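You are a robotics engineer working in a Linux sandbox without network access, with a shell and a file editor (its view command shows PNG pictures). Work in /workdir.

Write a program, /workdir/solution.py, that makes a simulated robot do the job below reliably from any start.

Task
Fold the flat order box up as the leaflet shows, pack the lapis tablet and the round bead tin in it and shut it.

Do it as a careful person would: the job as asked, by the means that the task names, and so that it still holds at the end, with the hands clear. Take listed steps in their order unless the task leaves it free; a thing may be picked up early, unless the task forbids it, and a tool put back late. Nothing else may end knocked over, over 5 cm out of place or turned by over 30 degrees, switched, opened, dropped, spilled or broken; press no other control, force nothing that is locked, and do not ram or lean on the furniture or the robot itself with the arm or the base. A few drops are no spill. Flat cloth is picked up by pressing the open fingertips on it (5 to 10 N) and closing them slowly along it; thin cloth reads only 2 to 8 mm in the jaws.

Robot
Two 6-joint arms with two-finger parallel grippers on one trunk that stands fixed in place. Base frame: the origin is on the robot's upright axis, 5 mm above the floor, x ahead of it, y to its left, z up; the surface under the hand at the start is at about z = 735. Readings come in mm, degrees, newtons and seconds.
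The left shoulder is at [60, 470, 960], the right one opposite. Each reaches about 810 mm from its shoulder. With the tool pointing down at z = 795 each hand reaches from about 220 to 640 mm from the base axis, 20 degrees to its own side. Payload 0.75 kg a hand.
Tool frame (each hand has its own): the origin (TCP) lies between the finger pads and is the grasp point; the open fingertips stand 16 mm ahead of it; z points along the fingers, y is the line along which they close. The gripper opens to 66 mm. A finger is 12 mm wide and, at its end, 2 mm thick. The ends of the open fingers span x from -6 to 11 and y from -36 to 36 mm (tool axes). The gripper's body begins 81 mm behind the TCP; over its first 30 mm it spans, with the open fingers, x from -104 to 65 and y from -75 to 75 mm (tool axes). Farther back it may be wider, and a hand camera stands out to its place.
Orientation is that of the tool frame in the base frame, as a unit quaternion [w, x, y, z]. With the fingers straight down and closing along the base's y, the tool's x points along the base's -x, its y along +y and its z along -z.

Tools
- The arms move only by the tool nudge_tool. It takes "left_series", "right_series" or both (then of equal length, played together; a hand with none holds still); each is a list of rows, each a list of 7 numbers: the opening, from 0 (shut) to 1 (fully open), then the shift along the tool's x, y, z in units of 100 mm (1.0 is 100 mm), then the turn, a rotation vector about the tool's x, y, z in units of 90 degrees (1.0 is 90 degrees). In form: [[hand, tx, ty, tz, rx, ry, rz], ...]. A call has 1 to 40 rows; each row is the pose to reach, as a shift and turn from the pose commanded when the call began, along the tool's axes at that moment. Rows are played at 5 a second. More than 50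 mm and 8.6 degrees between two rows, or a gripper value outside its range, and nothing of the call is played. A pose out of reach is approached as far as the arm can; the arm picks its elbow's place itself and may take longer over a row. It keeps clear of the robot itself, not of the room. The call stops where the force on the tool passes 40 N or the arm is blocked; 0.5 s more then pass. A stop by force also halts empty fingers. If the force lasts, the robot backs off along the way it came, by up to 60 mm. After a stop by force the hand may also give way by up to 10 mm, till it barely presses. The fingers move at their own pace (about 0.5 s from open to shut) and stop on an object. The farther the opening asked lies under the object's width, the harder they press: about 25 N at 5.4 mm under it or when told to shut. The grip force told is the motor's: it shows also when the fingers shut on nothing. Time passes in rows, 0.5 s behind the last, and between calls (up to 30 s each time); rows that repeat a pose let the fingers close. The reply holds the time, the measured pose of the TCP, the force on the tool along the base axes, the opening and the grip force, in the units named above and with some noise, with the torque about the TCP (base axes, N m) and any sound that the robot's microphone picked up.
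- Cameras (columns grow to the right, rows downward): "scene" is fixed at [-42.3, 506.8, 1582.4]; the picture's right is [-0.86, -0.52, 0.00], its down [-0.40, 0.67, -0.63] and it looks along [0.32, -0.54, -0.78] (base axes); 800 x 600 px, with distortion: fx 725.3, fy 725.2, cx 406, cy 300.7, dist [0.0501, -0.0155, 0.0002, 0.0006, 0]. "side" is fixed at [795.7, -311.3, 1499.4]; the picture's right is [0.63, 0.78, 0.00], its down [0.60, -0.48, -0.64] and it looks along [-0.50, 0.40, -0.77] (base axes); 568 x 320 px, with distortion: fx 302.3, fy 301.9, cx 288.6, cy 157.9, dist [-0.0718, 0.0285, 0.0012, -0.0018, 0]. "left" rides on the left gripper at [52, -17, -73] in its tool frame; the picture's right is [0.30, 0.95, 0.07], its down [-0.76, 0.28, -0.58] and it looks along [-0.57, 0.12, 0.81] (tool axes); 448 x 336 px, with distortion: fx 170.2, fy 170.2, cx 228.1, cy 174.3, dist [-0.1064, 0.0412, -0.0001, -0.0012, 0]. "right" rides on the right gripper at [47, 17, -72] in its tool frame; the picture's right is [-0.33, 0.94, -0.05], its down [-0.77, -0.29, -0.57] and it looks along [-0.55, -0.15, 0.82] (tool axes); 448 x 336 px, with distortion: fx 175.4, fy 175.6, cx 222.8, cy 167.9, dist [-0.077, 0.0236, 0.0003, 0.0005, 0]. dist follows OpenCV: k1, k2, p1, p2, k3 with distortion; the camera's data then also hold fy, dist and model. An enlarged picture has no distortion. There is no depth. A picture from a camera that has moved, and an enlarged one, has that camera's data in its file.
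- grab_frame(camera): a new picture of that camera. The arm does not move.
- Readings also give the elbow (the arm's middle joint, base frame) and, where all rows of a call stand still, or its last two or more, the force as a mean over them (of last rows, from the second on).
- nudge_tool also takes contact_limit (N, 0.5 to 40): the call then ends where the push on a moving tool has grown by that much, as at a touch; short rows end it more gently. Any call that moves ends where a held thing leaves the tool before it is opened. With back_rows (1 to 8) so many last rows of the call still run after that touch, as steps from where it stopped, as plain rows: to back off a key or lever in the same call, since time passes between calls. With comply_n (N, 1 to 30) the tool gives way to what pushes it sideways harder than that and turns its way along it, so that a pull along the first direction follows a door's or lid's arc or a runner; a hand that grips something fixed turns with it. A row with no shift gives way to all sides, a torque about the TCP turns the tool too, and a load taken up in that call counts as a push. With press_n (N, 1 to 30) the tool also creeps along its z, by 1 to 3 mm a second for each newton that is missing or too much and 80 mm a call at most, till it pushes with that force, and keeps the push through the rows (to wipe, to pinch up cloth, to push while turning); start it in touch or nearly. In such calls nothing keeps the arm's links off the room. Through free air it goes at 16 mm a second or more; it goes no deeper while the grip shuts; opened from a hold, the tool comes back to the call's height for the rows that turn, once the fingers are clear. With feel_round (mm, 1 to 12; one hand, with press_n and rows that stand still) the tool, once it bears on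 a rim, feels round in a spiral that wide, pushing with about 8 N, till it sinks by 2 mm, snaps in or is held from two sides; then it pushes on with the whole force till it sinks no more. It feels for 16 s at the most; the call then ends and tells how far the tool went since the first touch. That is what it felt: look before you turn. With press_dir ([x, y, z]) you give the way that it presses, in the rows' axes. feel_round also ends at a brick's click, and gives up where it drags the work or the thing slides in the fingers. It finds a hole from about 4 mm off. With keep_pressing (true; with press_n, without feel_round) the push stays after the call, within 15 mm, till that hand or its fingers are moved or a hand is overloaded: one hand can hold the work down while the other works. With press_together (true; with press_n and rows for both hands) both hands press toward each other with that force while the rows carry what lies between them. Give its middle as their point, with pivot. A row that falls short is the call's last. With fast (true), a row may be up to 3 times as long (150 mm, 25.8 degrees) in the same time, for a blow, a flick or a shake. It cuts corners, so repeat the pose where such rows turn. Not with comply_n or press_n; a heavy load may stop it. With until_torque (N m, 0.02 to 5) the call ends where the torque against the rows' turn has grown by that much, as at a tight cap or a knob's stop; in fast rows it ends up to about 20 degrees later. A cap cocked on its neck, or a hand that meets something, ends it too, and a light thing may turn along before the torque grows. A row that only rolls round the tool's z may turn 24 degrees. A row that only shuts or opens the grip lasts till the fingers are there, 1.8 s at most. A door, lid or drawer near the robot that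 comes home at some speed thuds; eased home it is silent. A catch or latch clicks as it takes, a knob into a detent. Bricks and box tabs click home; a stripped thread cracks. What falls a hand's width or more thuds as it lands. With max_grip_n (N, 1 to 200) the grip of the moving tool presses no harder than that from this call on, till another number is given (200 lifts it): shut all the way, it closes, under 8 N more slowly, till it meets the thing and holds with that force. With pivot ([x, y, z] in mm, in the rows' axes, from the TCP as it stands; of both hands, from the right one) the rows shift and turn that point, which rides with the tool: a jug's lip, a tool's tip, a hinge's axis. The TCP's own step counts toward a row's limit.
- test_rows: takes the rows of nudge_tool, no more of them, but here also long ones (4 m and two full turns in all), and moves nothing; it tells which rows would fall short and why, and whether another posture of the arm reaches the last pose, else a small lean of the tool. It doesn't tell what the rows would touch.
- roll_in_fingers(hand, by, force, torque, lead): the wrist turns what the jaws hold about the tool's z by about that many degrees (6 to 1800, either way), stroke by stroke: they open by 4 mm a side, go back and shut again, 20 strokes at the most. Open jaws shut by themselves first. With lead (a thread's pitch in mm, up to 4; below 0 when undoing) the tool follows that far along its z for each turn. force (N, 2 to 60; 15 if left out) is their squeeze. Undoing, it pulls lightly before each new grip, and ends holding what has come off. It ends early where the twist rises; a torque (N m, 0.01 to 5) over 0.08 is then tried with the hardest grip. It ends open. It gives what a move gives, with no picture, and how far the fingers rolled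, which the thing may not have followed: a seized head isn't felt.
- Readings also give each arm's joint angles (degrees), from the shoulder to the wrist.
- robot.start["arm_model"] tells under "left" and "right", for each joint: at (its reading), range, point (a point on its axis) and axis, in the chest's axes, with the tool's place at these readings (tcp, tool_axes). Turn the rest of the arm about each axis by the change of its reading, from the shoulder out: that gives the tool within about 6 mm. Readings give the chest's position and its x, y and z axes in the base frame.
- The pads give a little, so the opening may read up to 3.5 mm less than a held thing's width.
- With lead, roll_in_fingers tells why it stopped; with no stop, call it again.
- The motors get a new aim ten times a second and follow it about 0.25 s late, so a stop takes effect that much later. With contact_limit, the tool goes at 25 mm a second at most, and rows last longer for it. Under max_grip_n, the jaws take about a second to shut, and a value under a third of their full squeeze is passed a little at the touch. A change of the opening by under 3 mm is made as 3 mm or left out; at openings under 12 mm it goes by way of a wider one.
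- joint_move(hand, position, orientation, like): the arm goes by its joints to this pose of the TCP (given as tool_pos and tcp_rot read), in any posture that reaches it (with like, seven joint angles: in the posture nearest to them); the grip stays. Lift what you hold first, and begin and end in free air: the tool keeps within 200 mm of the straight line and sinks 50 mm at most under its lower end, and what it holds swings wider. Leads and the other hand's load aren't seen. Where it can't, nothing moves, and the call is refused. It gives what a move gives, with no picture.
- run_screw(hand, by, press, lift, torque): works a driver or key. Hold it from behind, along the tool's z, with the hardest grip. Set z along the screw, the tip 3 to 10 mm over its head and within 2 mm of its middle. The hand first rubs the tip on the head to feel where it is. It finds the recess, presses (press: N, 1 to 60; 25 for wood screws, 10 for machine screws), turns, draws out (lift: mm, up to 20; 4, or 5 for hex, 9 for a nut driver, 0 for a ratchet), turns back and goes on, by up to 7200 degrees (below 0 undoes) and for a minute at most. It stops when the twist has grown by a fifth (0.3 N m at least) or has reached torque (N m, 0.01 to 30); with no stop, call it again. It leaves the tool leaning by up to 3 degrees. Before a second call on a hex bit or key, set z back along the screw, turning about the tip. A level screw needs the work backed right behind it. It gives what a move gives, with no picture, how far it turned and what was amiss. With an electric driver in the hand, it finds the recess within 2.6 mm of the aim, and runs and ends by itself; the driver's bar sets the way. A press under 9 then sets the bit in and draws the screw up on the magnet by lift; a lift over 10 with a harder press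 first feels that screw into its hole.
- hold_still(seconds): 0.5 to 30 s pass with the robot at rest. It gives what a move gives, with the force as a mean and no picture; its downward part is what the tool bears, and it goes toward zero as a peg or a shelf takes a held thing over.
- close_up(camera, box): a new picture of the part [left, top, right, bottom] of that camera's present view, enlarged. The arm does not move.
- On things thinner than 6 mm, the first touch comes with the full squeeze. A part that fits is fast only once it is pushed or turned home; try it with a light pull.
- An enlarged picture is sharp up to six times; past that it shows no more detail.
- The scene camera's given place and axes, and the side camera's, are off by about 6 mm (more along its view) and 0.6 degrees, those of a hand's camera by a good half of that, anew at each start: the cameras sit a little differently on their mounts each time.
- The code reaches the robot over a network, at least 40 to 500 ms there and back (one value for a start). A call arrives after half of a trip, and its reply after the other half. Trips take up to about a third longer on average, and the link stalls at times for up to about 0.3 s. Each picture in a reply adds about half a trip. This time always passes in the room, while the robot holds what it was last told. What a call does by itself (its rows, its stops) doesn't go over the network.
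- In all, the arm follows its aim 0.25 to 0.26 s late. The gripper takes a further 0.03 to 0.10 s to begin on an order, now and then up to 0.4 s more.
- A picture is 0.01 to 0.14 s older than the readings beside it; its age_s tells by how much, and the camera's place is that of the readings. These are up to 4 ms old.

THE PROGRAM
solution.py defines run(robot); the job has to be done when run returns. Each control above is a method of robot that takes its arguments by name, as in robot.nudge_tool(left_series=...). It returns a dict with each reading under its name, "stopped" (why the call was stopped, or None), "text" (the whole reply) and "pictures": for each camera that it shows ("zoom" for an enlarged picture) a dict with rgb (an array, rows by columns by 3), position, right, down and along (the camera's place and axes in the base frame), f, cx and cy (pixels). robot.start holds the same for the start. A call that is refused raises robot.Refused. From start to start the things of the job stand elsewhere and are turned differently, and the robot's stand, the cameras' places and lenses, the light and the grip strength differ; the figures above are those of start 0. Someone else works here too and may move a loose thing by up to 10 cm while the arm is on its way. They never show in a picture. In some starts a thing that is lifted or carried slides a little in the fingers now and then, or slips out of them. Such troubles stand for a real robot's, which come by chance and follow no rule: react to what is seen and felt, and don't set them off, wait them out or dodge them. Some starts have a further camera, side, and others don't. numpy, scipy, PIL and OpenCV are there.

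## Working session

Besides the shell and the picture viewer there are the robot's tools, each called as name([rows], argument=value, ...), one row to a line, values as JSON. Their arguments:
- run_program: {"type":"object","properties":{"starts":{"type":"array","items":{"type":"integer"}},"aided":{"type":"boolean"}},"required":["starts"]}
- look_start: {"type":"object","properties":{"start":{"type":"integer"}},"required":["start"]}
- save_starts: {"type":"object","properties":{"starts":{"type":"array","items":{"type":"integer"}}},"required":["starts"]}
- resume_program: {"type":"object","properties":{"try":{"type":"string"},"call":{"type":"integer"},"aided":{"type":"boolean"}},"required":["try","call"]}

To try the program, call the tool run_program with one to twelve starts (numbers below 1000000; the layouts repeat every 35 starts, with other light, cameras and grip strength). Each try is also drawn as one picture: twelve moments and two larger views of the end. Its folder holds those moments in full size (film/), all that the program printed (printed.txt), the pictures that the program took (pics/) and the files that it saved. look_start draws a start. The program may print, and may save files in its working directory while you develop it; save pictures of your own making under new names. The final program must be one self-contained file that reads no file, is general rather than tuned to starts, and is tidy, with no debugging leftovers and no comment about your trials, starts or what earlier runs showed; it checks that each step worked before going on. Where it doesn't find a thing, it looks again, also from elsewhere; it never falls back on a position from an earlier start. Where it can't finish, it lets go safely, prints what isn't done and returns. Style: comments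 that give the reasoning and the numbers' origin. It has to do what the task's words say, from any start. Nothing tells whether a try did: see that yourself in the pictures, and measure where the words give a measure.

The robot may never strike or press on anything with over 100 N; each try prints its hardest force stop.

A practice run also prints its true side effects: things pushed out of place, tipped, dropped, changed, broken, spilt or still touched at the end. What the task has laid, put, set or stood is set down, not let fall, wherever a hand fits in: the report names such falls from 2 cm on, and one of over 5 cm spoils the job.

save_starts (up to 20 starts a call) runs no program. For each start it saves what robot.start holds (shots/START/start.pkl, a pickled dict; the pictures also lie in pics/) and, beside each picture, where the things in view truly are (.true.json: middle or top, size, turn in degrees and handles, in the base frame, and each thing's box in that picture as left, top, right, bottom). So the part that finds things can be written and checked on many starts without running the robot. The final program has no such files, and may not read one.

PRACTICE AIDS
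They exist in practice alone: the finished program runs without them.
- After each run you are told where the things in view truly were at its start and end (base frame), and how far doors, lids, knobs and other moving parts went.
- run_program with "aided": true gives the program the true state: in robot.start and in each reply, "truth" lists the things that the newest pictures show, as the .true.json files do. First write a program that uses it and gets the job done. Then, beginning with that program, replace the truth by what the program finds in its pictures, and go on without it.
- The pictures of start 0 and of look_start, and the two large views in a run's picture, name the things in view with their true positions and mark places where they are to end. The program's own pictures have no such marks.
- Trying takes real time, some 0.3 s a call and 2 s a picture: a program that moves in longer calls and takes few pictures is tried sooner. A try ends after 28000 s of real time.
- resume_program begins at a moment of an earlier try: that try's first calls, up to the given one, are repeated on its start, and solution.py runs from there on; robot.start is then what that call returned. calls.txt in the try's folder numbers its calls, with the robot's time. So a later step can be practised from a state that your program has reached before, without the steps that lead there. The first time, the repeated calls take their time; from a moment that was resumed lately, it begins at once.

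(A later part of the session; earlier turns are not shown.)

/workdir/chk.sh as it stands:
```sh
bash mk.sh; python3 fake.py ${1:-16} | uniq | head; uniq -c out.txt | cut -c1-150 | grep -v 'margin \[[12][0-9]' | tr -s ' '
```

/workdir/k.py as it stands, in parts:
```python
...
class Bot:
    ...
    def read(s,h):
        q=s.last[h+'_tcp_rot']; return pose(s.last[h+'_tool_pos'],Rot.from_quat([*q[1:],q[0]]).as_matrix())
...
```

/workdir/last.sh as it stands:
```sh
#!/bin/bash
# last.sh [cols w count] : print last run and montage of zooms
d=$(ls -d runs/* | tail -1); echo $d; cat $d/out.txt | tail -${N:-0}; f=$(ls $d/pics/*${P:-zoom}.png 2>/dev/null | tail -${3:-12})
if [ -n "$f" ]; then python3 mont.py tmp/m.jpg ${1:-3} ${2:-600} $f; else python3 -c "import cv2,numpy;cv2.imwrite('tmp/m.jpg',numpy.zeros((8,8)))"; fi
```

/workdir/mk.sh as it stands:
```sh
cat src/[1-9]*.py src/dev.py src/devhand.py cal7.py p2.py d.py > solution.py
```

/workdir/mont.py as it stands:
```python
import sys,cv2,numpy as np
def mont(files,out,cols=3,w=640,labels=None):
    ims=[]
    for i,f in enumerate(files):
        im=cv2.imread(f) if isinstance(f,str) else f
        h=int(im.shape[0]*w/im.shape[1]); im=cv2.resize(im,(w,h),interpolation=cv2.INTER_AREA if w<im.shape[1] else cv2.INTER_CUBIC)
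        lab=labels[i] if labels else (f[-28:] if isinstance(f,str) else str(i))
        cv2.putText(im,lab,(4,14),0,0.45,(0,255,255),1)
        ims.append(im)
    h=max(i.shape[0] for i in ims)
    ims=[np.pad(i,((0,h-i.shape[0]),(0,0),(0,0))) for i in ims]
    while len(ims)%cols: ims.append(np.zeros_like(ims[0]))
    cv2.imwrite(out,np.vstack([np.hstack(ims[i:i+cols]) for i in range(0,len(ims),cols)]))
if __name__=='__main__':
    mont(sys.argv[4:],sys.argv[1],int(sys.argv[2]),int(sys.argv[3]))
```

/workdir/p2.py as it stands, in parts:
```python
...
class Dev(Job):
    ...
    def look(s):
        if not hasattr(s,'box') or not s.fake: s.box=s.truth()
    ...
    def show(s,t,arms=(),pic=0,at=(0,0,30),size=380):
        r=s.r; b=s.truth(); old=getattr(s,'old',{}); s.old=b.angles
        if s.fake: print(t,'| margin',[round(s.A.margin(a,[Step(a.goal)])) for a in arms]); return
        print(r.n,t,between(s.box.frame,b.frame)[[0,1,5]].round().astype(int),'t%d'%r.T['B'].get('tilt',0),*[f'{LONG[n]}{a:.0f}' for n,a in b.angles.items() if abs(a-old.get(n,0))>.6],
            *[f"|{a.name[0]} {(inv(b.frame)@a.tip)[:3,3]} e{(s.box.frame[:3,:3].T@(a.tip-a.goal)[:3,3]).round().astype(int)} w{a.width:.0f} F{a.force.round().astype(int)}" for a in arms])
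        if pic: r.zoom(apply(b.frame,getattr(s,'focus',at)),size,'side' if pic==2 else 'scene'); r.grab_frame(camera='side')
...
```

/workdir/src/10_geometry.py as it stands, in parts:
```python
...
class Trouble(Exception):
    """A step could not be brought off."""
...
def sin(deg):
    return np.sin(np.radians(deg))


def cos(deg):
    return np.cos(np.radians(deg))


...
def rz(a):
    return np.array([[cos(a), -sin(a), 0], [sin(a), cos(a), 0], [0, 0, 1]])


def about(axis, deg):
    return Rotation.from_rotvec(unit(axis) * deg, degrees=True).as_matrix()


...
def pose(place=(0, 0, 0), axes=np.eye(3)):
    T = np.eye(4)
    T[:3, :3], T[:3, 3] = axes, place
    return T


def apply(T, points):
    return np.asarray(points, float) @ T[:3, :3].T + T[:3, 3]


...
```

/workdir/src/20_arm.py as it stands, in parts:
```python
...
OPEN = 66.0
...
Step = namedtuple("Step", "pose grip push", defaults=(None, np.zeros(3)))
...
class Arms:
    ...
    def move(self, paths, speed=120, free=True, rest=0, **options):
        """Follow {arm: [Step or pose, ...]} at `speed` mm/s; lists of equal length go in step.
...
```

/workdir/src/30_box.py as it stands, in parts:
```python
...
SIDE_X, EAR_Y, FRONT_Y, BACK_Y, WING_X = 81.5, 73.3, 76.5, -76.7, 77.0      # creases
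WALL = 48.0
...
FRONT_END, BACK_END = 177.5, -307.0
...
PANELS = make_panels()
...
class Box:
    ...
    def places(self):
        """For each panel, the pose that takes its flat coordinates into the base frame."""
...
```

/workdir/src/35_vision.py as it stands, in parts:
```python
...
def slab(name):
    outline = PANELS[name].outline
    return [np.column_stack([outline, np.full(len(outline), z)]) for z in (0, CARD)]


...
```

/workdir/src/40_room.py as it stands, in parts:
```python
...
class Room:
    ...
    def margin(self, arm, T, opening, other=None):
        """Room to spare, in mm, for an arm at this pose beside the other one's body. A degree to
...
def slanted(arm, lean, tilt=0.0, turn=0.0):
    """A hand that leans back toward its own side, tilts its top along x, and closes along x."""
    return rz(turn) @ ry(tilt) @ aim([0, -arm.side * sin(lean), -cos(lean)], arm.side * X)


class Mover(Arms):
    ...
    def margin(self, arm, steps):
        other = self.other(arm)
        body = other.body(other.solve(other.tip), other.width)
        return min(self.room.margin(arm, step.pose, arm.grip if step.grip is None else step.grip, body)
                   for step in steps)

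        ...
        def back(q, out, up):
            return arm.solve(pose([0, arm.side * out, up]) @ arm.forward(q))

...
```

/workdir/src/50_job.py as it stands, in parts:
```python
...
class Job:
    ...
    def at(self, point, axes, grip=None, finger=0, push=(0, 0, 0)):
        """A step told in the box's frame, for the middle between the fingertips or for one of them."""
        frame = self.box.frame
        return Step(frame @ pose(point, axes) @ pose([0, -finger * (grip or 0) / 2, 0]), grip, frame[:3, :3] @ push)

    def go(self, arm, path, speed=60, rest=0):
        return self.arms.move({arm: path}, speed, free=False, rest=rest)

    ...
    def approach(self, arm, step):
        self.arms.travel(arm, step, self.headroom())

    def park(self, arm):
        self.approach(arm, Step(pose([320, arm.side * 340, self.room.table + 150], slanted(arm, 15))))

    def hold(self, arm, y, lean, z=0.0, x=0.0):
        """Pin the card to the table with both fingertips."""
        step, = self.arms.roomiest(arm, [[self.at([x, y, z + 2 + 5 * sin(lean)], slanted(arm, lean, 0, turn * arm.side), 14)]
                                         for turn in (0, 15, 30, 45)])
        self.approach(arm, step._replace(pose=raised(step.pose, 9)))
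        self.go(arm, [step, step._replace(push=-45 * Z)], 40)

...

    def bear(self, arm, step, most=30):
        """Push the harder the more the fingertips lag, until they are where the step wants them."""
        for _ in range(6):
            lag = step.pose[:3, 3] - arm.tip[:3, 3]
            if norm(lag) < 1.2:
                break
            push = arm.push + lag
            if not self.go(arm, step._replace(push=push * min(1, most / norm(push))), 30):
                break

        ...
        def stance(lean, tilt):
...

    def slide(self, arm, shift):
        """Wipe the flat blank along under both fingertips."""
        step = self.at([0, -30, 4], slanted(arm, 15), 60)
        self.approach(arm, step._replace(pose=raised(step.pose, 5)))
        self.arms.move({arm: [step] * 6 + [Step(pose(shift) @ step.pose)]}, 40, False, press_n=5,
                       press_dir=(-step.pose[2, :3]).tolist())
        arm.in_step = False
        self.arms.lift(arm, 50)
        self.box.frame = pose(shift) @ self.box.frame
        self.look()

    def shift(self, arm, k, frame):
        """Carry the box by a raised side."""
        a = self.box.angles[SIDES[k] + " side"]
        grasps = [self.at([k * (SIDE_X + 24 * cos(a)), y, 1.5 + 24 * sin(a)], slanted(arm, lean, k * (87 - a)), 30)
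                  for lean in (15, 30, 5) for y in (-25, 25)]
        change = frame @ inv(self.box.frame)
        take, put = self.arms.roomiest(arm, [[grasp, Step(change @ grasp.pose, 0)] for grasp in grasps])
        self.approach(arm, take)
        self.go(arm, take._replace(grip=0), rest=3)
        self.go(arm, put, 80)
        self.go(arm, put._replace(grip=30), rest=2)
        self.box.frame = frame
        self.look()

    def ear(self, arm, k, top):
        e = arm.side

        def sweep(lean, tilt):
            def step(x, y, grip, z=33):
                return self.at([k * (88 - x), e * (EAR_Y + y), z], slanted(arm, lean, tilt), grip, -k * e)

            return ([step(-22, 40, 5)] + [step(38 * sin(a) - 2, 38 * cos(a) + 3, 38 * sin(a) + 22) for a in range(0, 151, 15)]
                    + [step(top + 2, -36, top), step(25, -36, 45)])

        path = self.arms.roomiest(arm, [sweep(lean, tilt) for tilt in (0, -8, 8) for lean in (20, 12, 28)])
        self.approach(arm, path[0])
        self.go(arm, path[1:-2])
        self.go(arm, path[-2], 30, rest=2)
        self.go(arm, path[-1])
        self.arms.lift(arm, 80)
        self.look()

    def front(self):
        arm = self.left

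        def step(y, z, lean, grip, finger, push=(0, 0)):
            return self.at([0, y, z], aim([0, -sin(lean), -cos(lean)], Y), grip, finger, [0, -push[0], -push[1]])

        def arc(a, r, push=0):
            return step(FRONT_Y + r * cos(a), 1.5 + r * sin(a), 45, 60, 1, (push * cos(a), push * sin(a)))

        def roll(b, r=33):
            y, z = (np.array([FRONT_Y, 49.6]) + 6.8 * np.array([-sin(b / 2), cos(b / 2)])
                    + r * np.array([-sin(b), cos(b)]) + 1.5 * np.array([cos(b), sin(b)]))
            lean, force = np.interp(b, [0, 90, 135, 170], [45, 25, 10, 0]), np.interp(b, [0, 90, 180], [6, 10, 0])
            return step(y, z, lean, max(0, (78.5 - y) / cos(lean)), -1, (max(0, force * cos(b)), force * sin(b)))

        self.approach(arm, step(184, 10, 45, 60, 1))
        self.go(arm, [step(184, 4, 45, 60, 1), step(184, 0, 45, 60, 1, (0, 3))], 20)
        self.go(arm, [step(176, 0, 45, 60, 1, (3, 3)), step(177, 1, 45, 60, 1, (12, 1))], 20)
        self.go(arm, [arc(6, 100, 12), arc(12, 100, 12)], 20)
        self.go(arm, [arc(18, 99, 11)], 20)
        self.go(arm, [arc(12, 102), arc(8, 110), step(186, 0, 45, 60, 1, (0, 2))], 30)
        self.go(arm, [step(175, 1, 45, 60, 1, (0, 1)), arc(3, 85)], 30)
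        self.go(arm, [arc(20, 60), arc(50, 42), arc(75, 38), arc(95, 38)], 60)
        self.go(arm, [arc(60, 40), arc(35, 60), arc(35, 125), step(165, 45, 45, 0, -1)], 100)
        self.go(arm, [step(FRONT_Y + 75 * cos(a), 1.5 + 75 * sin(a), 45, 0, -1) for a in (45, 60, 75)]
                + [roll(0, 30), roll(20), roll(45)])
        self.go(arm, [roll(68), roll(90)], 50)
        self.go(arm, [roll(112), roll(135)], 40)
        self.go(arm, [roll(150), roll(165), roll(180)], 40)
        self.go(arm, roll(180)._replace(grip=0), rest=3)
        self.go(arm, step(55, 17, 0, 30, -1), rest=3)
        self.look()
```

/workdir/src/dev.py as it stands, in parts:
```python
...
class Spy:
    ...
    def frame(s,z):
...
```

```bash
cd /workdir
python3 - <<'E'
s=open('src/50_job.py').read()
a=s.index('    def bear(self'); b=s.index('    def slide(self')
s=s[:a]+'''    def stance(self, arm, crease, along, lean, tilt):
        """Steps for the finger that works from outside an edge, told by its distance out from the
        crease and its height. Tilted outward, its inner face is a ramp for the card."""
        panel = PANELS[crease]
        out, axis = panel.out, np.cross(Z, panel.out)
        axes = about(axis, tilt) @ slanted(arm, lean, 0, 90 * out[1])

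        def step(x, z, push=0, down=0, grip=OPEN):
            return self.at(panel.hinge + along * abs(axis) + x * out + (z + 4.85 * sin(lean)) * Z, axes, grip,
                           np.sign(axes[:, 1] @ out), -push * out - down * Z)

        return step

    def get_under(self, arm, step, name, length, force):
        """Rub an edge up off the table until it stays high enough for a fingertip to go under it."""
        self.approach(arm, step(length + 7, 8))
        for _ in range(5):
            if apply(self.box.places()[name], slab(name)[0])[:, 2].max() > self.room.table + 5:
                return
            self.go(arm, [step(length + 7, 3), step(length + 7, -1, 0, 4), step(length - 2, -1, 3, 4),
                          step(length, 0, force, 4)], 20)
            self.go(arm, [step(length * cos(a), length * sin(a), force) for a in (8, 16, 24)], 12 + length / 5)
            self.go(arm, [step(length + 3, length * sin(20)), step(length + 10, 10)], 60)
            self.look()
        raise Trouble(f"the {name} does not come off the table")

    def fold(self, name, along, angle, rest):
        arm, panel = self.right, PANELS[name]
        length = (panel.outline @ panel.out[:2]).max() - panel.hinge @ panel.out

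        def arc(a, depth, push):
            b = max(a, 70)
            return (length * cos(a) + 1.5 * sin(a) - depth * cos(b), 1.5 + length * sin(a) - 1.5 * cos(a) - depth * sin(b),
                    push * sin(b), -push * cos(b), OPEN - a / 3)

        step = max([self.stance(arm, name, along, lean, tilt) for tilt in (15, 8) for lean in (27, 18, 10, 0)],
                   key=lambda step: self.arms.margin(arm, [step(length + 6, 0), step(*arc(70, 12, 0)), step(*arc(angle, 12, 0))]))
        self.get_under(arm, step, name, length, 26)
        self.go(arm, [step(length + 6, 1), step(length - 2, 1, 8), step(*arc(20, 10, 8)), step(*arc(35, 13, 8))], 30)
        self.go(arm, [step(*arc(a, 12, 12)) for a in np.linspace(50, angle, 7)], 60, rest=rest)
        self.go(arm, [step(*arc(a, 10, 0)) for a in np.linspace(angle, angle / 2, 4)] + [step(length / 2, 65, 0, 0, 50)], 80)
        self.box.angles[name] = .6 * (angle - 10)
        self.look()

'''+s[b:]
s=s.replace("38 * sin(a) + 22) for a in range(0, 151, 15)]","38 * sin(a) + np.interp(a, (90, 135), (22, -5))) for a in range(0, 151, 15)]").replace("step(top + 2, -36, top), step(25, -36, 45)","step(top + 4, -36, top), step(30, -36, 26)")
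s=s.replace("def hold(self, arm, y, lean, z=0.0, x=0.0):","def hold(self, arm, y, lean, z=0.0, x=0.0, brace=(0, 0)):").replace("push=-45 * Z","push=self.box.frame[:3, :3] @ [*brace, -45]").replace("turn * arm.side), 14)]","turn * arm.side), 24)]")
a=s.index('        def arc(a, r, push=0):'); b=s.index('        def roll(b')
s=s[:a]+s[b:]
a=s.index('        self.approach(arm, step(184, 10'); b=s.index('        self.go(arm, [roll(68)')
s=s[:a]+'''        self.get_under(arm, self.stance(arm, "front wall", 0, 0, 15), "inner wall", FRONT_END - FRONT_Y, 14)
        self.go(arm, [step(186, 60, 25, 50, 1), step(195, 50, 35, 0, -1), step(190, 3, 35, 0, -1)], 100)
        self.go(arm, [step(175, 3, 35, 0, -1, (4, 0)), step(165, 15, 35, 0, -1, (4, 0))], 30)
        self.go(arm, [step(FRONT_Y + 75 * cos(a), 1.5 + 75 * sin(a), 40, 0, -1) for a in (25, 45, 60, 75)])
        self.go(arm, [roll(0, 30), roll(20), roll(45)])
'''+s[b:]
s+='''    def back(self):
        arm = self.right

        def arc(a, r, lean=30):
            return self.at([0, BACK_Y - r * cos(a), 4 + r * sin(a)], slanted(arm, lean), 40)

        self.get_under(arm, self.stance(arm, "back wall", 0, 0, 15), "flap", BACK_Y - BACK_END, 8)
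        self.approach(arm, arc(1, 250))
        self.go(arm, [arc(0, 240), arc(0, 226), arc(4, 215)], 30)
        self.go(arm, [arc(a, r) for a, r in ((15, 200), (35, 185), (55, 180), (75, 180), (92, 180))], 100)
        self.go(arm, [arc(a, r) for a, r in ((70, 180), (45, 190), (20, 215), (15, 275))], 120)
        self.go(arm, [arc(40, 280), arc(62, 260), arc(62, 170)], 150)
        self.go(arm, [arc(a, 170) for a in (45, 30, 15, 0)], 80, rest=2)
        self.go(arm, arc(30, 170), 100)
        self.look()

    def shut(self):
        arm = self.right

        def step(hinge, a, r, push=0):
            return self.at([0, BACK_Y - r * cos(a), hinge + 4 + r * sin(a)], slanted(arm, 35), 40, 0, -push * Z)

        self.approach(arm, step(0, 1, 215))
        self.go(arm, [step(0, 0, 200), step(0, 0, 186), step(0, 4, 175)], 30)
        self.go(arm, [step(0, a, 160) for a in (20, 40, 60, 75, 90)], 90)
        for angles in ((105, 120), (130,), (140,), (150,)):
            self.go(arm, [step(WALL, a, 112) for a in angles], 50)
        self.go(self.left, [self.left.goal, self.at([0, 110, 70], slanted(self.left, 40))])
        for a in (160, 168, 180):
            self.go(arm, step(WALL, a, 112), 30)
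        self.go(arm, step(WALL, 180, 112, 25), 30, rest=5)
        self.go(arm, step(WALL, 150, 112), 30)
'''
open('src/50_job.py','w').write(s)
E
cat > d.py <<'E'
def steps(j,L,R):
    z=j.room.table
    if j.fake: j.box.frame=pose([415,-86,z],rz(-18)); j.park(R); j.hold(L,10,38,x=-10)
    j.fold('far side',-25,133,45); j.park(L); j.shift(R,1,pose([415,10,z]))
    j.park(R); j.hold(L,0,38,x=20,brace=(-9,0)); j.fold('near side',-40,133,45); j.go(L,Step(L.goal,push=-40*Z))
    j.ear(R,-1,10); j.ear(R,1,10); j.park(R); j.park(L); j.hold(R,-88,25)
    j.ear(L,-1,20); j.ear(L,1,20); j.park(L); j.show('front ears',pic=1); j.film=('front',); j.focus=(0,70,30); j.front()
E
bash chk.sh
```

```text
 1 File "solution.py", line 1144, in steps
 1 j.fold('far side',-25,133,45); j.park(L); j.shift(R,1,pose([415,10,z]))
 1 File "solution.py", line 900, in fold
 1 self.get_under(arm, step, name, length, 26)
 1 File "solution.py", line 887, in get_under
 1 raise Trouble(f"the {name} does not come off the table")
 1 <run_path>.Trouble: the far side does not come off the table
 1 
```

```bash
cd /workdir && python3 - <<'E'
s=open('src/50_job.py').read()
s=s.replace("step(length + 10, 10)], 60)\n","step(length + 10, 10)], 60)\n            self.box.angles[name] = 8\n")
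open('src/50_job.py','w').write(s)
E
bash chk.sh
```

```text
 1 File "solution.py", line 1145, in steps
 1 j.fold('far side',-25,133,45); j.park(L); j.shift(R,1,pose([415,10,z]))
 1 File "solution.py", line 925, in shift
 1 take, put = self.arms.roomiest(arm, [[grasp, Step(change @ grasp.pose, 0)] for grasp in grasps])
 1 File "solution.py", line 761, in roomiest
 1 raise Trouble(f"the {arm.name} hand has no room")
 1 <run_path>.Trouble: the right hand has no room
 1 
```

```bash
cd /workdir && python3 - <<'E'
s=open('src/50_job.py').read()
s=s.replace("slanted(arm, lean, k * (87 - a)), 30)\n                  for lean in (15, 30, 5) for y in (-25, 25)]","slanted(arm, lean, k * (85 - a) / 2), 30)\n                  for lean in (15, 30, 5) for y in (0, -45, 45)]")
open('src/50_job.py','w').write(s)
E
bash chk.sh
```

```text
 1 hands 13 [array([-114., 28., -112.]), array([-90., 28., -112.])]
 1 ear | margin [9]
 1 hands 9 [array([-106., 28., -112.]), array([-83., 28., -112.])]
 1 ear | margin [3]
 1 hands 9 [array([-106., 28., -112.]), array([-83., 28., -112.])]
 1 front ears | margin []
```

resume_program(try="036_start16", call=108, aided=true)

```text
start 16: the program ran to its end; ended at 266 s after 74 calls; force stops 1, the hardest at 45 N; side effects: the hand isn't clear of order box; picture: runs/038_start16/film.png
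truly, at the start (base frame, mm): flat order box middle [427.0, -49.0, 750.0], turned 161.0 degrees; lapis tablet middle [497.0, 169.0, 757.0], turned -121.0 degrees; flat order box inside top [426.0, -51.0, 752.0], turned 161.0 degrees; round bead tin middle [468.0, 249.0, 758.0], turned -21.0 degrees; flat order box right front ear middle [361.0, 82.0, 750.0], turned to -0.0 degrees (shut 90.0, open 0.0); flat order box inner wall middle [478.0, 97.0, 750.0], turned to -0.0 degrees (shut 90.0, open 0.0); flat order box wall top middle [469.0, 72.0, 750.0], turned to -0.0 degrees (shut 90.0, open 0.0); flat order box front wall middle [460.0, 46.0, 750.0], turned to -0.0 degrees (shut 90.0, open 0.0); flat order box right back ear middle [294.0, -109.0, 750.0], turned to 0.0 degrees (shut 90.0, open 0.0); flat order box right side middle [327.0, -14.0, 750.0], turned to -0.0 degrees (shut 90.0, open 0.0); flat order box back wall middle [393.0, -144.0, 750.0], turned to -0.0 degrees (shut 90.0, open 0.0); flat order box right lid wing middle [270.0, -206.0, 750.0], turned to 0.0 degrees (shut 90.0, open 0.0); flat order box lid middle [361.0, -234.0, 750.0], turned to -0.0 degrees (shut 90.0, open 0.0); flat order box left front ear middle [560.0, 12.0, 750.0], turned to -0.0 degrees (shut 90.0, open 0.0); flat order box left back ear middle [493.0, -179.0, 750.0], turned to 0.0 degrees (shut 90.0, open 0.0); flat order box left side middle [526.0, -84.0, 750.0], turned to -0.0 degrees (shut 90.0, open 0.0)
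truly, at the end (base frame, mm): flat order box middle [466.0, 33.0, 750.0], turned -179.0 degrees; lapis tablet middle [542.0, 313.0, 757.0], turned -1.0 degrees; flat order box inside top [466.0, 31.0, 752.0], turned -179.0 degrees; round bead tin middle [389.0, 346.0, 758.0], turned 0.0 degrees; flat order box right side middle [382.0, 32.0, 774.0], turned to 83.5 degrees (shut 90.0, open 0.0); flat order box right back ear middle [387.0, -68.0, 775.0], turned to 9.3 degrees (shut 90.0, open 0.0); flat order box back wall middle [467.0, -68.0, 750.0], turned to -0.0 degrees (shut 90.0, open 0.0); flat order box left side middle [550.0, 34.0, 774.0], turned to 84.7 degrees (shut 90.0, open 0.0); flat order box front wall middle [465.0, 134.0, 750.0], turned to 0.4 degrees (shut 90.0, open 0.0); flat order box right front ear middle [381.0, 134.0, 774.0], turned to -0.7 degrees (shut 90.0, open 0.0); flat order box wall top middle [465.0, 161.0, 751.0], turned to 0.0 degrees (shut 90.0, open 0.0); flat order box left back ear middle [555.0, -66.0, 774.0], turned to -8.2 degrees (shut 90.0, open 0.0); flat order box left front ear middle [553.0, 136.0, 774.0], turned to -8.2 degrees (shut 90.0, open 0.0); flat order box inner wall middle [465.0, 188.0, 751.0], turned to 0.0 degrees (shut 90.0, open 0.0); flat order box right lid wing middle [373.0, -167.0, 750.0], turned to 0.1 degrees (shut 90.0, open 0.0); flat order box lid middle [468.0, -163.0, 750.0], turned to 0.0 degrees (shut 90.0, open 0.0)
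truly, parts that move: flat order box right front ear turns from 90 (shut) to 0 (open) degrees: -0 at the start, -13.1 to 0.3 on the way, -0.7 at the end; flat order box inner wall turns from 90 (shut) to 0 (open) degrees: -0 at the start, -0 to -0 on the way, 0 at the end; flat order box wall top turns from 90 (shut) to 0 (open) degrees: -0 at the start, -0 to -0 on the way, 0 at the end; flat order box front wall turns from 90 (shut) to 0 (open) degrees: -0 at the start, -0 to 0.9 on the way, 0.4 at the end; flat order box right back ear turns from 90 (shut) to 0 (open) degrees: 0 at the start, -13.1 to 9.9 on the way, 9.3 at the end; flat order box right side turns from 90 (shut) to 0 (open) degrees: -0 at the start, -0 to 140.8 on the way, 83.5 at the end; flat order box back wall turns from 90 (shut) to 0 (open) degrees: -0 at the start, -0.6 to -0 on the way, -0 at the end; flat order box right lid wing turns from 90 (shut) to 0 (open) degrees: 0 at the start, 0 to 0.1 on the way, 0.1 at the end
```

```bash
cd /workdir && N=100 bash last.sh 4 400 12 2>/dev/null | grep -v carry
```

```text
runs/038_start16
10 get_under [-1 1 0] t0 |r [97.1 -26.3 11.2] e[-2 -1 0] w66 F[22 -5 8]
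11 get_under [-3 0 -1] t0 Ls26 |r [93.1 -25.7 32.1] e[-4 -2 2] w66 F[20 -8 -2]
12 get_under [-4 0 -1] t0 Ls6 |r [108.9 -24.7 18.9] e[-3 -1 -2] w66 F[-9 -4 1]
13 fold [0 0 0] t0 Ls34 |r [94.7 -21.9 33.7] e[4 3 9] w56 F[15 1 -3]
15 fold [0 0 0] t0 Ls144 Lf-21 Lb-21 |r [37.8 -20.5 32.4] e[-10 4 -1] w22 F[8 2 8]
16 fold [0 0 0] t0 Ls85 Lf-8 Lb-8 |r [80.5 -23.6 74.1] e[-1 1 0] w50 F[-2 1 -3]
32 shift [4 9 0] t0 Ls90 |r [81.7 -50.7 26.9] e[2 3 1] w2 F[-5 -5 2]
33 shift [-25 94 17] t0 |r [81.4 -51.3 26.4] e[2 0 1] w2 F[-8 -6 3]
34 shift [-25 95 17] t0 Ls85 |r [81.1 -51.4 25.1] e[2 1 0] w30 F[-9 -8 1]
48 hold [-1 -1 0] t0 |l [19.1 -0.6 5.5] e[-2 -1 0] w24 F[14 -4 26]
55 get_under [0 0 0] t0 |r [-95.4 -42.9 0.8] e[1 -3 -5] w66 F[-13 4 -4]
56 get_under [5 1 1] t0 Rs32 |r [-89.5 -41.9 24.7] e[9 -3 -1] w66 F[-18 -6 1]
57 get_under [5 1 1] t0 Rs25 |r [-112.2 -39.6 17. ] e[0 -1 1] w66 F[2 2 2]
58 fold [0 0 0] t0 Rs51 |r [-81. -41. 22.] e[9 -1 1] w55 F[-4 -1 -6]
60 fold [0 0 0] t0 Rs141 Rf-13 Rb-13 |r [-38.6 -43.2 31.9] e[9 -3 0] w22 F[-9 -6 7]
61 fold [0 0 0] t0 Rs83 Rf-1 Rb-1 |r [-77.6 -37. 71.9] e[3 3 2] w50 F[2 1 -2]
62 steps [0 0 0] t0 |l [14.2 -0.4 5.3] e[-1 1 0] w23 F[3 2 28]
 # 70 nudge_tool stopped in row 11 (left hand): the force on the tool passed its limit at 45 N (the readings are from after the stop); the commanded pose is now the measured one stopped in row 11 (left hand): the force on the tool passed its limit at 45 N (the readings are from after the stop); the commanded pose is now the measured one
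70 ear [15 10 0] t0 Rs98 Rb10 F1 |r [-92.2 -82.5 25.8] e[0 0 0] w14 F[4 4 1]
71 ear [26 18 -1] t0 Rs84 |r [-105.5 -58.1 30.7] e[-2 -1 -2] w10 F[-5 -6 2]
72 ear [42 19 0] t0 Rs85 |r [-111.1 -60.1 30.8] e[2 -3 -2] w26 F[-5 -5 2]
 File "solution.py", line 1147, in steps
 j.ear(R,-1,10); j.ear(R,1,10); j.park(R); j.park(L); j.hold(R,-88,25)
 File "solution.py", line 943, in ear
 path = self.arms.roomiest(arm, [sweep(lean, tilt) for tilt in (0, -8, 8) for lean in (20, 12, 28)])
 File "solution.py", line 761, in roomiest
 raise Trouble(f"the {arm.name} hand has no room")
<run_path>.Trouble: the right hand has no room
```

View /workdir/tmp/m.jpg

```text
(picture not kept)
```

```bash
cd /workdir
cp d.py d_all.py; cat > d.py <<'E'
def steps(j,L,R):
    z=j.room.table
    if j.fake: j.box.frame=pose([411,22,z],rz(-4)); j.hold(R,-88,25)
    j.film=('front',); j.focus=(0,70,30); j.front()
E
sed -n 255,259p runs/037_start16/calls.txt; bash chk.sh
```

```text
255 355.9 s nudge_tool
256 356.8 s nudge_tool
257 357.7 s nudge_tool
258 357.9 s close_up
259 358.1 s grab_frame
```

resume_program(try="037_start16", call=257, aided=true)

```text
start 16: the program ran to its end; ended at 397 s after 38 calls; force stops 0; side effects: order box front is still touched; order box roll is still touched; order box back is still touched; picture: runs/039_start16/film.png
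truly, at the start (base frame, mm): flat order box middle [427.0, -49.0, 750.0], turned 161.0 degrees; lapis tablet middle [497.0, 169.0, 757.0], turned -121.0 degrees; flat order box inside top [426.0, -51.0, 752.0], turned 161.0 degrees; round bead tin middle [468.0, 249.0, 758.0], turned -21.0 degrees; flat order box right front ear middle [361.0, 82.0, 750.0], turned to -0.0 degrees (shut 90.0, open 0.0); flat order box inner wall middle [478.0, 97.0, 750.0], turned to -0.0 degrees (shut 90.0, open 0.0); flat order box wall top middle [469.0, 72.0, 750.0], turned to -0.0 degrees (shut 90.0, open 0.0); flat order box front wall middle [460.0, 46.0, 750.0], turned to -0.0 degrees (shut 90.0, open 0.0); flat order box right back ear middle [294.0, -109.0, 750.0], turned to 0.0 degrees (shut 90.0, open 0.0); flat order box right side middle [327.0, -14.0, 750.0], turned to -0.0 degrees (shut 90.0, open 0.0); flat order box back wall middle [393.0, -144.0, 750.0], turned to -0.0 degrees (shut 90.0, open 0.0); flat order box right lid wing middle [270.0, -206.0, 750.0], turned to 0.0 degrees (shut 90.0, open 0.0); flat order box lid middle [361.0, -234.0, 750.0], turned to -0.0 degrees (shut 90.0, open 0.0); flat order box left front ear middle [560.0, 12.0, 750.0], turned to -0.0 degrees (shut 90.0, open 0.0); flat order box left back ear middle [493.0, -179.0, 750.0], turned to 0.0 degrees (shut 90.0, open 0.0); flat order box left side middle [526.0, -84.0, 750.0], turned to -0.0 degrees (shut 90.0, open 0.0)
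truly, at the end (base frame, mm): flat order box middle [411.0, 24.0, 750.0], turned 176.0 degrees; lapis tablet middle [542.0, 313.0, 757.0], turned -1.0 degrees; flat order box inside top [411.0, 22.0, 752.0], turned 176.0 degrees; round bead tin middle [389.0, 346.0, 758.0], turned 0.0 degrees; flat order box inner wall middle [416.0, 105.0, 781.0], turned to 154.0 degrees (shut 90.0, open 0.0); flat order box front wall middle [417.0, 108.0, 773.0], turned to 72.4 degrees (shut 90.0, open 0.0); flat order box back wall middle [404.0, -76.0, 750.0], turned to 0.0 degrees (shut 90.0, open 0.0); flat order box wall top middle [417.0, 115.0, 800.0], turned to 18.9 degrees (shut 90.0, open 0.0); flat order box right front ear middle [344.0, 91.0, 785.0], turned to 111.8 degrees (shut 90.0, open 0.0); flat order box right back ear middle [334.0, -44.0, 785.0], turned to 90.0 degrees (shut 90.0, open 0.0); flat order box left front ear middle [486.0, 81.0, 785.0], turned to 112.1 degrees (shut 90.0, open 0.0); flat order box left back ear middle [477.0, -54.0, 785.0], turned to 90.4 degrees (shut 90.0, open 0.0); flat order box lid middle [397.0, -172.0, 750.0], turned to 0.1 degrees (shut 90.0, open 0.0); flat order box right side middle [317.0, 31.0, 771.0], turned to 57.5 degrees (shut 90.0, open 0.0); flat order box left side middle [505.0, 18.0, 771.0], turned to 58.5 degrees (shut 90.0, open 0.0); flat order box right lid wing middle [302.0, -168.0, 750.0], turned to 0.4 degrees (shut 90.0, open 0.0)
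truly, parts that move: flat order box right front ear turns from 90 (shut) to 0 (open) degrees: -0 at the start, -0 to 168.1 on the way, 111.8 at the end; flat order box inner wall turns from 90 (shut) to 0 (open) degrees: -0 at the start, -0 to 154.5 on the way, 154 at the end; flat order box wall top turns from 90 (shut) to 0 (open) degrees: -0 at the start, -0 to 25.7 on the way, 18.9 at the end; flat order box front wall turns from 90 (shut) to 0 (open) degrees: -0 at the start, -0 to 109.7 on the way, 72.4 at the end; flat order box right back ear turns from 90 (shut) to 0 (open) degrees: 0 at the start, 0 to 171.4 on the way, 90 at the end; flat order box right side turns from 90 (shut) to 0 (open) degrees: -0 at the start, -0 to 127.2 on the way, 57.5 at the end; flat order box back wall turns from 90 (shut) to 0 (open) degrees: -0 at the start, -1 to 9 on the way, 0 at the end; flat order box right lid wing turns from 90 (shut) to 0 (open) degrees: 0 at the start, 0 to 0.4 on the way, 0.4 at the end
```

```bash
cd /workdir && N=100 bash last.sh 4 400 8 2>/dev/null | grep -v carry
```

```text
runs/039_start16
9 get_under [0 0 0] t0 Rs58 Ls66 Rf90 Lf87 Rb90 Lb91 |l [-2.2 145.2 8.8] e[-2 0 0] w66 F[2 5 -2]
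10 get_under [0 -1 0] t0 F19 T14 I13 |l [-1.6 127.4 56.1] e[-1 -10 7] w66 F[1 5 -3]
11 get_under [0 -1 0] t0 F4 T1 I1 |l [-3.5 155.6 18.8] e[-3 -1 0] w66 F[1 -1 2]
12 front [0 0 0] t0 |l [-3.4 183.5 5. ] e[-3 -6 2] w0 F[-5 2 2]
15 front [3 -2 -1] t0 F9 |l [-3.9 176.9 12.8] e[3 10 -2] w0 F[-4 22 -2]
18 front [4 -4 -2] t9 F64 T3 I22 Bk9 |l [-4.2 95.5 76.6] e[2 -5 3] w0 F[-6 5 3]
21 front [4 -4 -2] t8 Ls64 Rf125 Lf136 F105 T7 I28 Bk8 |l [-9.6 61.5 70.5] e[-4 -7 0] w33 F[-4 8 3]
24 front [4 -2 -2] t0 Rs60 Ls63 Rf142 Lf144 F108 T14 I52 Bk0 |l [-9.5 52.9 46.8] e[-4 -8 0] w46 F[-6 2 8]
27 front [4 -2 -2] t0 Rs62 Rf155 Lf156 F110 T16 I62 |l [-9.6 47.4 46.1] e[-4 -17 19] w35 F[-10 2 18]
30 front [4 -2 -2] t0 Rs58 Ls58 Rf124 Lf124 F82 T18 I154 |l [-8.1 76.6 18.3] e[-2 1 2] w12 F[-5 5 2]
33 front [4 -2 -2] t0 Rf106 Lf106 F90 T26 |l [-7.3 75.4 17.6] e[-1 0 1] w5 F[-3 5 2]
36 front [4 -2 -2] t0 Rf112 Lf112 F72 T19 |l [-7.7 74.8 15.8] e[-2 3 -1] w30 F[-6 7 2]
```

View /workdir/tmp/m.jpg

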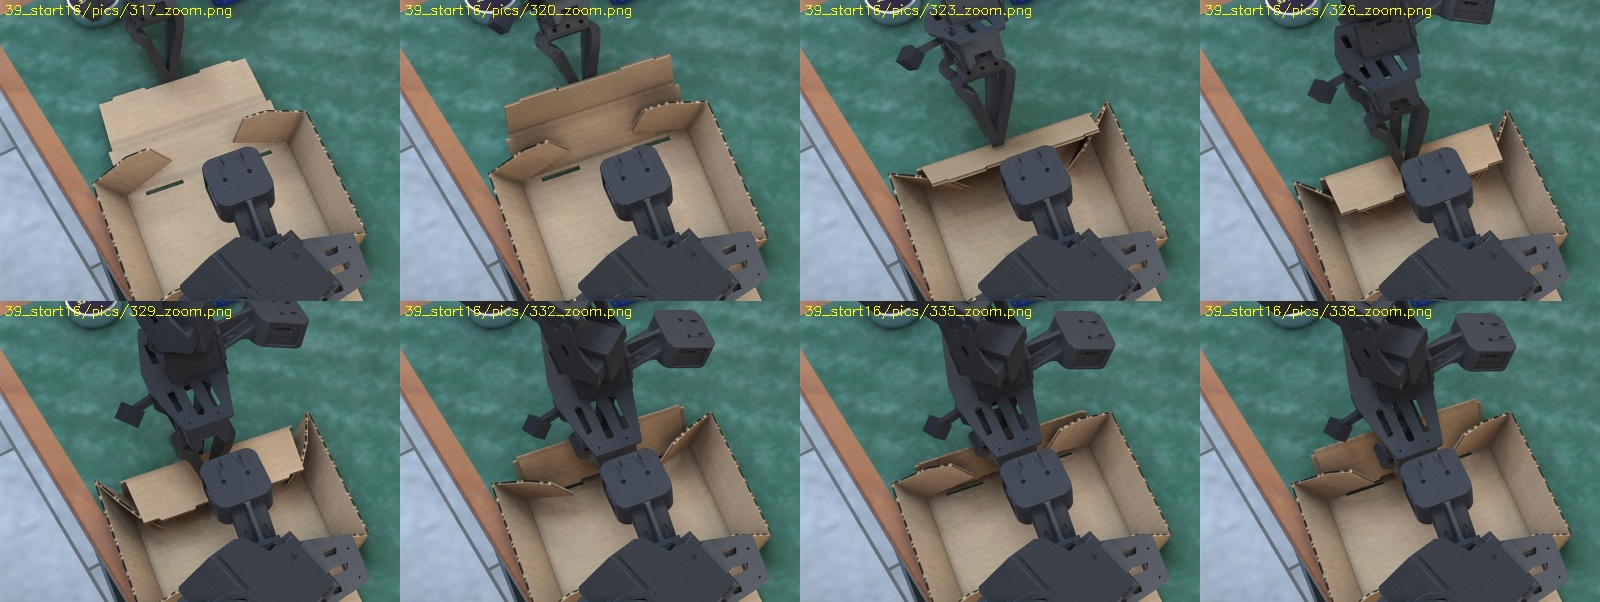

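```bash
cd /workdir
python3 - <<'E'
s=open('src/50_job.py').read()
a=s.index('    def ear(self'); b=s.index('    def front(self')
s=s[:a]+'''    def ear(self, arm, k, top):
        e = arm.side

        def plan(lean, tilt):
            def step(a, z, grip, finger, r=38):
                return self.at([k * (84 - r * sin(a)), e * (EAR_Y + 3 + r * cos(a)), z], slanted(arm, lean, tilt), grip, finger * k * e)

            return [[step(-25, 16, 45, 1)], [step(a, 16, 45, 1) for a in range(0, 81, 20)],
                    [step(a, 16, 45, 1) for a in (50, 20)] + [step(20, 60, 45, 1), step(10, 60, 20, -1), step(10, 30, 20, -1)],
                    [step(a, 30, 38 * sin(a) + np.interp(a, (90, 130), (14, 2)), -1) for a in range(30, 136, 15)],
                    [step(180, 30, top, 1)], [step(180, 30, 32, 1), step(180, 65, 32, 1)]]

        begin, *strokes = max([plan(lean, tilt * k) for tilt in (4, 0) for lean in (20, 12, 28)],
                              key=lambda p: self.arms.margin(arm, sum(p, [])))
        self.approach(arm, *begin)
        for stroke in strokes:
            self.go(arm, stroke)
        self.look()

'''+s[b:]
a=s.index('        self.go(arm, [step(186, 60, 25'); b=s.index('        self.go(arm, [roll(68)')
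s=s[:a]+'''        def arc(a, r, grip=60, finger=1):
            return step(FRONT_Y + r * cos(a), 2 + r * sin(a), 45, grip, finger)

        self.go(arm, [arc(5, 112), arc(0, 108)], 100)
        self.go(arm, [arc(0, 97), arc(4, 88)], 30)
        self.go(arm, [arc(20, 65), arc(50, 44), arc(75, 38), arc(90, 38)])
        self.go(arm, [arc(60, 40), arc(30, 60), arc(30, 125), arc(25, 100, 0, -1)], 100)
        self.go(arm, [arc(a, 78, 0, -1) for a in (40, 60, 75)] + [roll(0, 22)])
        self.go(arm, [roll(20, 22)], 40)
        self.go(arm, [roll(45, 26)], 40)
'''+s[b:]
s=s.replace("turn * arm.side), 24)]","turn * arm.side), 0)]")
s=s.replace("        return self.arms.move({arm: path}, speed, free=False, rest=rest)","        if not self.arms.move({arm: path}, speed, free=False, rest=rest):\n            raise Trouble(\"a hand was stopped\")")
open('src/50_job.py','w').write(s)
E
cat > d.py <<'E'
def steps(j,L,R):
    z=j.room.table
    if j.fake: j.box.frame=pose([420,12,z],rz(1)); j.park(R)
    j.hold(L,35,36)
    j.ear(R,-1,14); j.ear(R,1,14); j.park(L); j.hold(R,-40,37)
    j.ear(L,-1,24); j.ear(L,1,24); j.park(L); j.show('front ears',pic=1); j.film=('front',); j.focus=(0,70,30); j.front()
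E
bash chk.sh
```

```text
 1 hands 10 [array([-114., 28., -120.]), array([-114., 28., -112.])]
 1 hands 15 [array([-114., 28., -120.]), array([-114., 28., -112.])]
 1 front ears | margin []
```

resume_program(try="038_start16", call=170, aided=true)

```text
start 16: the program ran to its end; ended at 403 s after 122 calls; force stops 0; side effects: order box is still touched; picture: runs/040_start16/film.png
truly, at the start (base frame, mm): flat order box middle [427.0, -49.0, 750.0], turned 161.0 degrees; lapis tablet middle [497.0, 169.0, 757.0], turned -121.0 degrees; flat order box inside top [426.0, -51.0, 752.0], turned 161.0 degrees; round bead tin middle [468.0, 249.0, 758.0], turned -21.0 degrees; flat order box right front ear middle [361.0, 82.0, 750.0], turned to -0.0 degrees (shut 90.0, open 0.0); flat order box inner wall middle [478.0, 97.0, 750.0], turned to -0.0 degrees (shut 90.0, open 0.0); flat order box wall top middle [469.0, 72.0, 750.0], turned to -0.0 degrees (shut 90.0, open 0.0); flat order box front wall middle [460.0, 46.0, 750.0], turned to -0.0 degrees (shut 90.0, open 0.0); flat order box right back ear middle [294.0, -109.0, 750.0], turned to 0.0 degrees (shut 90.0, open 0.0); flat order box right side middle [327.0, -14.0, 750.0], turned to -0.0 degrees (shut 90.0, open 0.0); flat order box back wall middle [393.0, -144.0, 750.0], turned to -0.0 degrees (shut 90.0, open 0.0); flat order box right lid wing middle [270.0, -206.0, 750.0], turned to 0.0 degrees (shut 90.0, open 0.0); flat order box lid middle [361.0, -234.0, 750.0], turned to -0.0 degrees (shut 90.0, open 0.0); flat order box left front ear middle [560.0, 12.0, 750.0], turned to -0.0 degrees (shut 90.0, open 0.0); flat order box left back ear middle [493.0, -179.0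, 750.0], turned to 0.0 degrees (shut 90.0, open 0.0); flat order box left side middle [526.0, -84.0, 750.0], turned to -0.0 degrees (shut 90.0, open 0.0)
truly, at the end (base frame, mm): flat order box middle [418.0, 16.0, 750.0], turned -179.0 degrees; lapis tablet middle [542.0, 313.0, 757.0], turned -1.0 degrees; flat order box inside top [418.0, 14.0, 752.0], turned -179.0 degrees; round bead tin middle [389.0, 346.0, 758.0], turned 0.0 degrees; flat order box front wall middle [416.0, 117.0, 750.0], turned to -0.0 degrees (shut 90.0, open 0.0); flat order box right front ear middle [361.0, 93.0, 777.0], turned to 80.7 degrees (shut 90.0, open 0.0); flat order box back wall middle [421.0, -85.0, 750.0], turned to 0.0 degrees (shut 90.0, open 0.0); flat order box left front ear middle [471.0, 95.0, 776.0], turned to 80.4 degrees (shut 90.0, open 0.0); flat order box left back ear middle [477.0, -59.0, 776.0], turned to 83.0 degrees (shut 90.0, open 0.0); flat order box right back ear middle [363.0, -60.0, 777.0], turned to 87.4 degrees (shut 90.0, open 0.0); flat order box wall top middle [415.0, 144.0, 751.0], turned to 6.2 degrees (shut 90.0, open 0.0); flat order box inner wall middle [415.0, 171.0, 753.0], turned to -0.1 degrees (shut 90.0, open 0.0); flat order box left side middle [502.0, 18.0, 774.0], turned to 85.6 degrees (shut 90.0, open 0.0); flat order box right side middle [334.0, 14.0, 774.0], turned to 83.8 degrees (shut 90.0, open 0.0); flat order box lid middle [423.0, -180.0, 750.0], turned to -0.0 degrees (shut 90.0, open 0.0); flat order box left lid wing middle [518.0, -181.0, 750.0], turned to 0.0 degrees (shut 90.0, open 0.0)
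truly, parts that move: flat order box right front ear turns from 90 (shut) to 0 (open) degrees: -0 at the start, -13.1 to 155 on the way, 80.7 at the end; flat order box inner wall turns from 90 (shut) to 0 (open) degrees: -0 at the start, -1.2 to 0.1 on the way, -0.1 at the end; flat order box wall top turns from 90 (shut) to 0 (open) degrees: -0 at the start, -0 to 7.3 on the way, 6.2 at the end; flat order box front wall turns from 90 (shut) to 0 (open) degrees: -0 at the start, -0 to 0.4 on the way, -0 at the end; flat order box right back ear turns from 90 (shut) to 0 (open) degrees: 0 at the start, -13.1 to 163.9 on the way, 87.4 at the end; flat order box right side turns from 90 (shut) to 0 (open) degrees: -0 at the start, -0 to 140.8 on the way, 83.8 at the end; flat order box back wall turns from 90 (shut) to 0 (open) degrees: -0 at the start, -0.6 to -0 on the way, 0 at the end; flat order box right lid wing turns from 90 (shut) to 0 (open) degrees: 0 at the start, 0 to 0 on the way, 0 at the end
```

```bash
cd /workdir && N=100 bash last.sh 4 400 8 2>/dev/null | grep -v carry
```

```text
runs/040_start16
9 hold [-5 3 0] t0 Rs83 Ls85 Rf-1 Lf-8 Rb-1 Lb-8 |l [3.8 30.6 5.3] e[-1 -1 0] w0 F[4 -5 30]
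17 ear [-5 4 0] t0 Rs85 Rb81 |r [-20.9 -86.3 17.4] e[-1 0 0] w45 F[-5 -6 1]
18 ear [-5 4 0] t0 Rs83 Rb39 |r [-87.3 -116.2 28.9] e[-4 1 0] w20 F[3 0 2]
19 ear [-5 4 0] t0 Rs89 Rb136 |r [-69.3 -51.9 27.3] e[-2 1 -2] w29 F[-5 -7 1]
20 ear [-5 4 0] t0 Rb164 |r [-76.8 -40.6 27.9] e[-4 1 -3] w14 F[-3 -6 1]
21 ear [-5 4 0] t0 Rs84 Rb90 |r [-62.8 -39.5 65.4] e[1 2 -1] w32 F[-2 -1 -5]
29 ear [0 0 0] t0 Ls86 Rb87 Lb82 |r [22.1 -85.2 13.5] e[-2 -2 -3] w45 F[-6 -6 2]
30 ear [0 0 0] t0 Ls85 Lb40 |r [84.5 -115.7 27.4] e[-3 -2 -3] w20 F[-2 -1 2]
31 ear [0 0 0] t0 Ls88 Lb138 |r [71.2 -53.1 27.4] e[0 -4 -3] w27 F[-8 -9 2]
32 ear [0 0 0] t0 Ls90 Lb166 |r [77. -43.3 27.3] e[0 -5 -3] w12 F[-9 -10 1]
33 ear [0 0 0] t0 Ls85 Lb85 |r [68.8 -37.6 66.1] e[1 1 1] w32 F[-2 -1 -4]
48 hold [-1 0 0] t0 Lb83 |r [1.4 -40.6 6.1] e[1 0 1] w0 F[6 6 24]
53 ear [-1 0 0] t0 Rs85 Rf88 |l [-26.4 82.8 18. ] e[-3 0 0] w45 F[-4 5 2]
54 ear [-1 0 0] t0 Rs83 Rf43 |l [-89.1 113.8 29.3] e[-3 0 0] w20 F[1 0 2]
55 ear [-1 0 0] t0 Rs80 Rf142 |l [-74.1 48.4 29.8] e[-3 -1 1] w29 F[-4 6 2]
56 ear [-1 0 0] t0 Rs82 Rf155 |l [-75.4 36.4 31.2] e[-4 -2 0] w24 F[-3 5 2]
57 ear [-1 0 0] t0 Rs84 Rf83 |l [-67.6 37.8 66.5] e[0 0 0] w32 F[-1 1 -5]
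65 ear [0 0 0] t0 Ls87 Rf81 Lf88 |l [22.2 82.7 16. ] e[-2 0 -2] w45 F[-6 5 2]
66 ear [0 0 0] t0 Ls85 Lf43 |l [85. 114.8 26.3] e[-2 1 -3] w20 F[0 0 2]
67 ear [0 0 0] t0 Ls88 Lf138 |l [69.8 51.7 26.8] e[-2 2 -2] w29 F[-7 7 2]
68 ear [0 0 0] t0 Ls90 Lf153 |l [70.5 40.1 28.4] e[-2 2 -2] w24 F[-7 7 2]
69 ear [0 0 0] t0 Ls86 Lf81 |l [65.5 35.2 69. ] e[-3 -3 3] w32 F[0 2 -4]
76 front ears [0 0 0] t0 Lf80
84 get_under [0 0 0] t0 |l [-1.1 145.7 9.1] e[-1 0 1] w66 F[10 4 -1]
85 get_under [0 0 0] t0 T7 |l [-8. 119.5 56. ] e[-8 -18 6] w66 F[-1 1 -4]
86 get_under [0 0 0] t0 |l [-2.7 157. 15.3] e[-3 1 -3] w66 F[1 -1 2]
87 front [0 0 0] t0 T4 I-1 |l [-2.6 152.6 27.3] e[-3 -11 4] w60 F[-5 2 4]
90 front [0 0 0] t0 T6 I-0 |l [-3.6 130.6 35.7] e[-4 -13 6] w60 F[-1 1 -4]
93 front [0 0 0] t0 |l [-7.8 41.9 65.4] e[-8 -13 4] w60 F[-5 3 2]
96 front [0 0 0] t0 |l [-0.6 160.2 46.5] e[-1 -7 2] w0 F[2 0 2]
99 front [0 0 0] t0 |l [-8.5 61.7 83.6] e[-9 -17 5] w0 F[-5 5 2]
102 front [0 0 0] t0 |l [-10.6 58.3 76.1] e[-11 -16 3] w12 F[-4 4 2]
105 front [0 0 0] t0 |l [-11.6 55.1 65.5] e[-12 -12 -2] w27 F[-5 5 2]
108 front [0 0 0] t0 |l [-11.2 54.7 36.9] e[-11 -4 -10] w44 F[-6 5 0]
111 front [0 0 0] t0 |l [-7.6 59.5 21.5] e[-8 -3 -6] w33 F[-6 7 2]
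114 front [0 0 0] t0 |l [-7. 72. 15.4] e[-7 -1 -1] w10 F[-7 7 2]
117 front [0 0 0] t0 |l [-7.3 72.1 14.7] e[-8 -1 -2] w0 F[-6 7 1]
120 front [0 0 0] t0 |l [-6.2 69.6 15. ] e[-6 0 -2] w30 F[-5 7 1]
```

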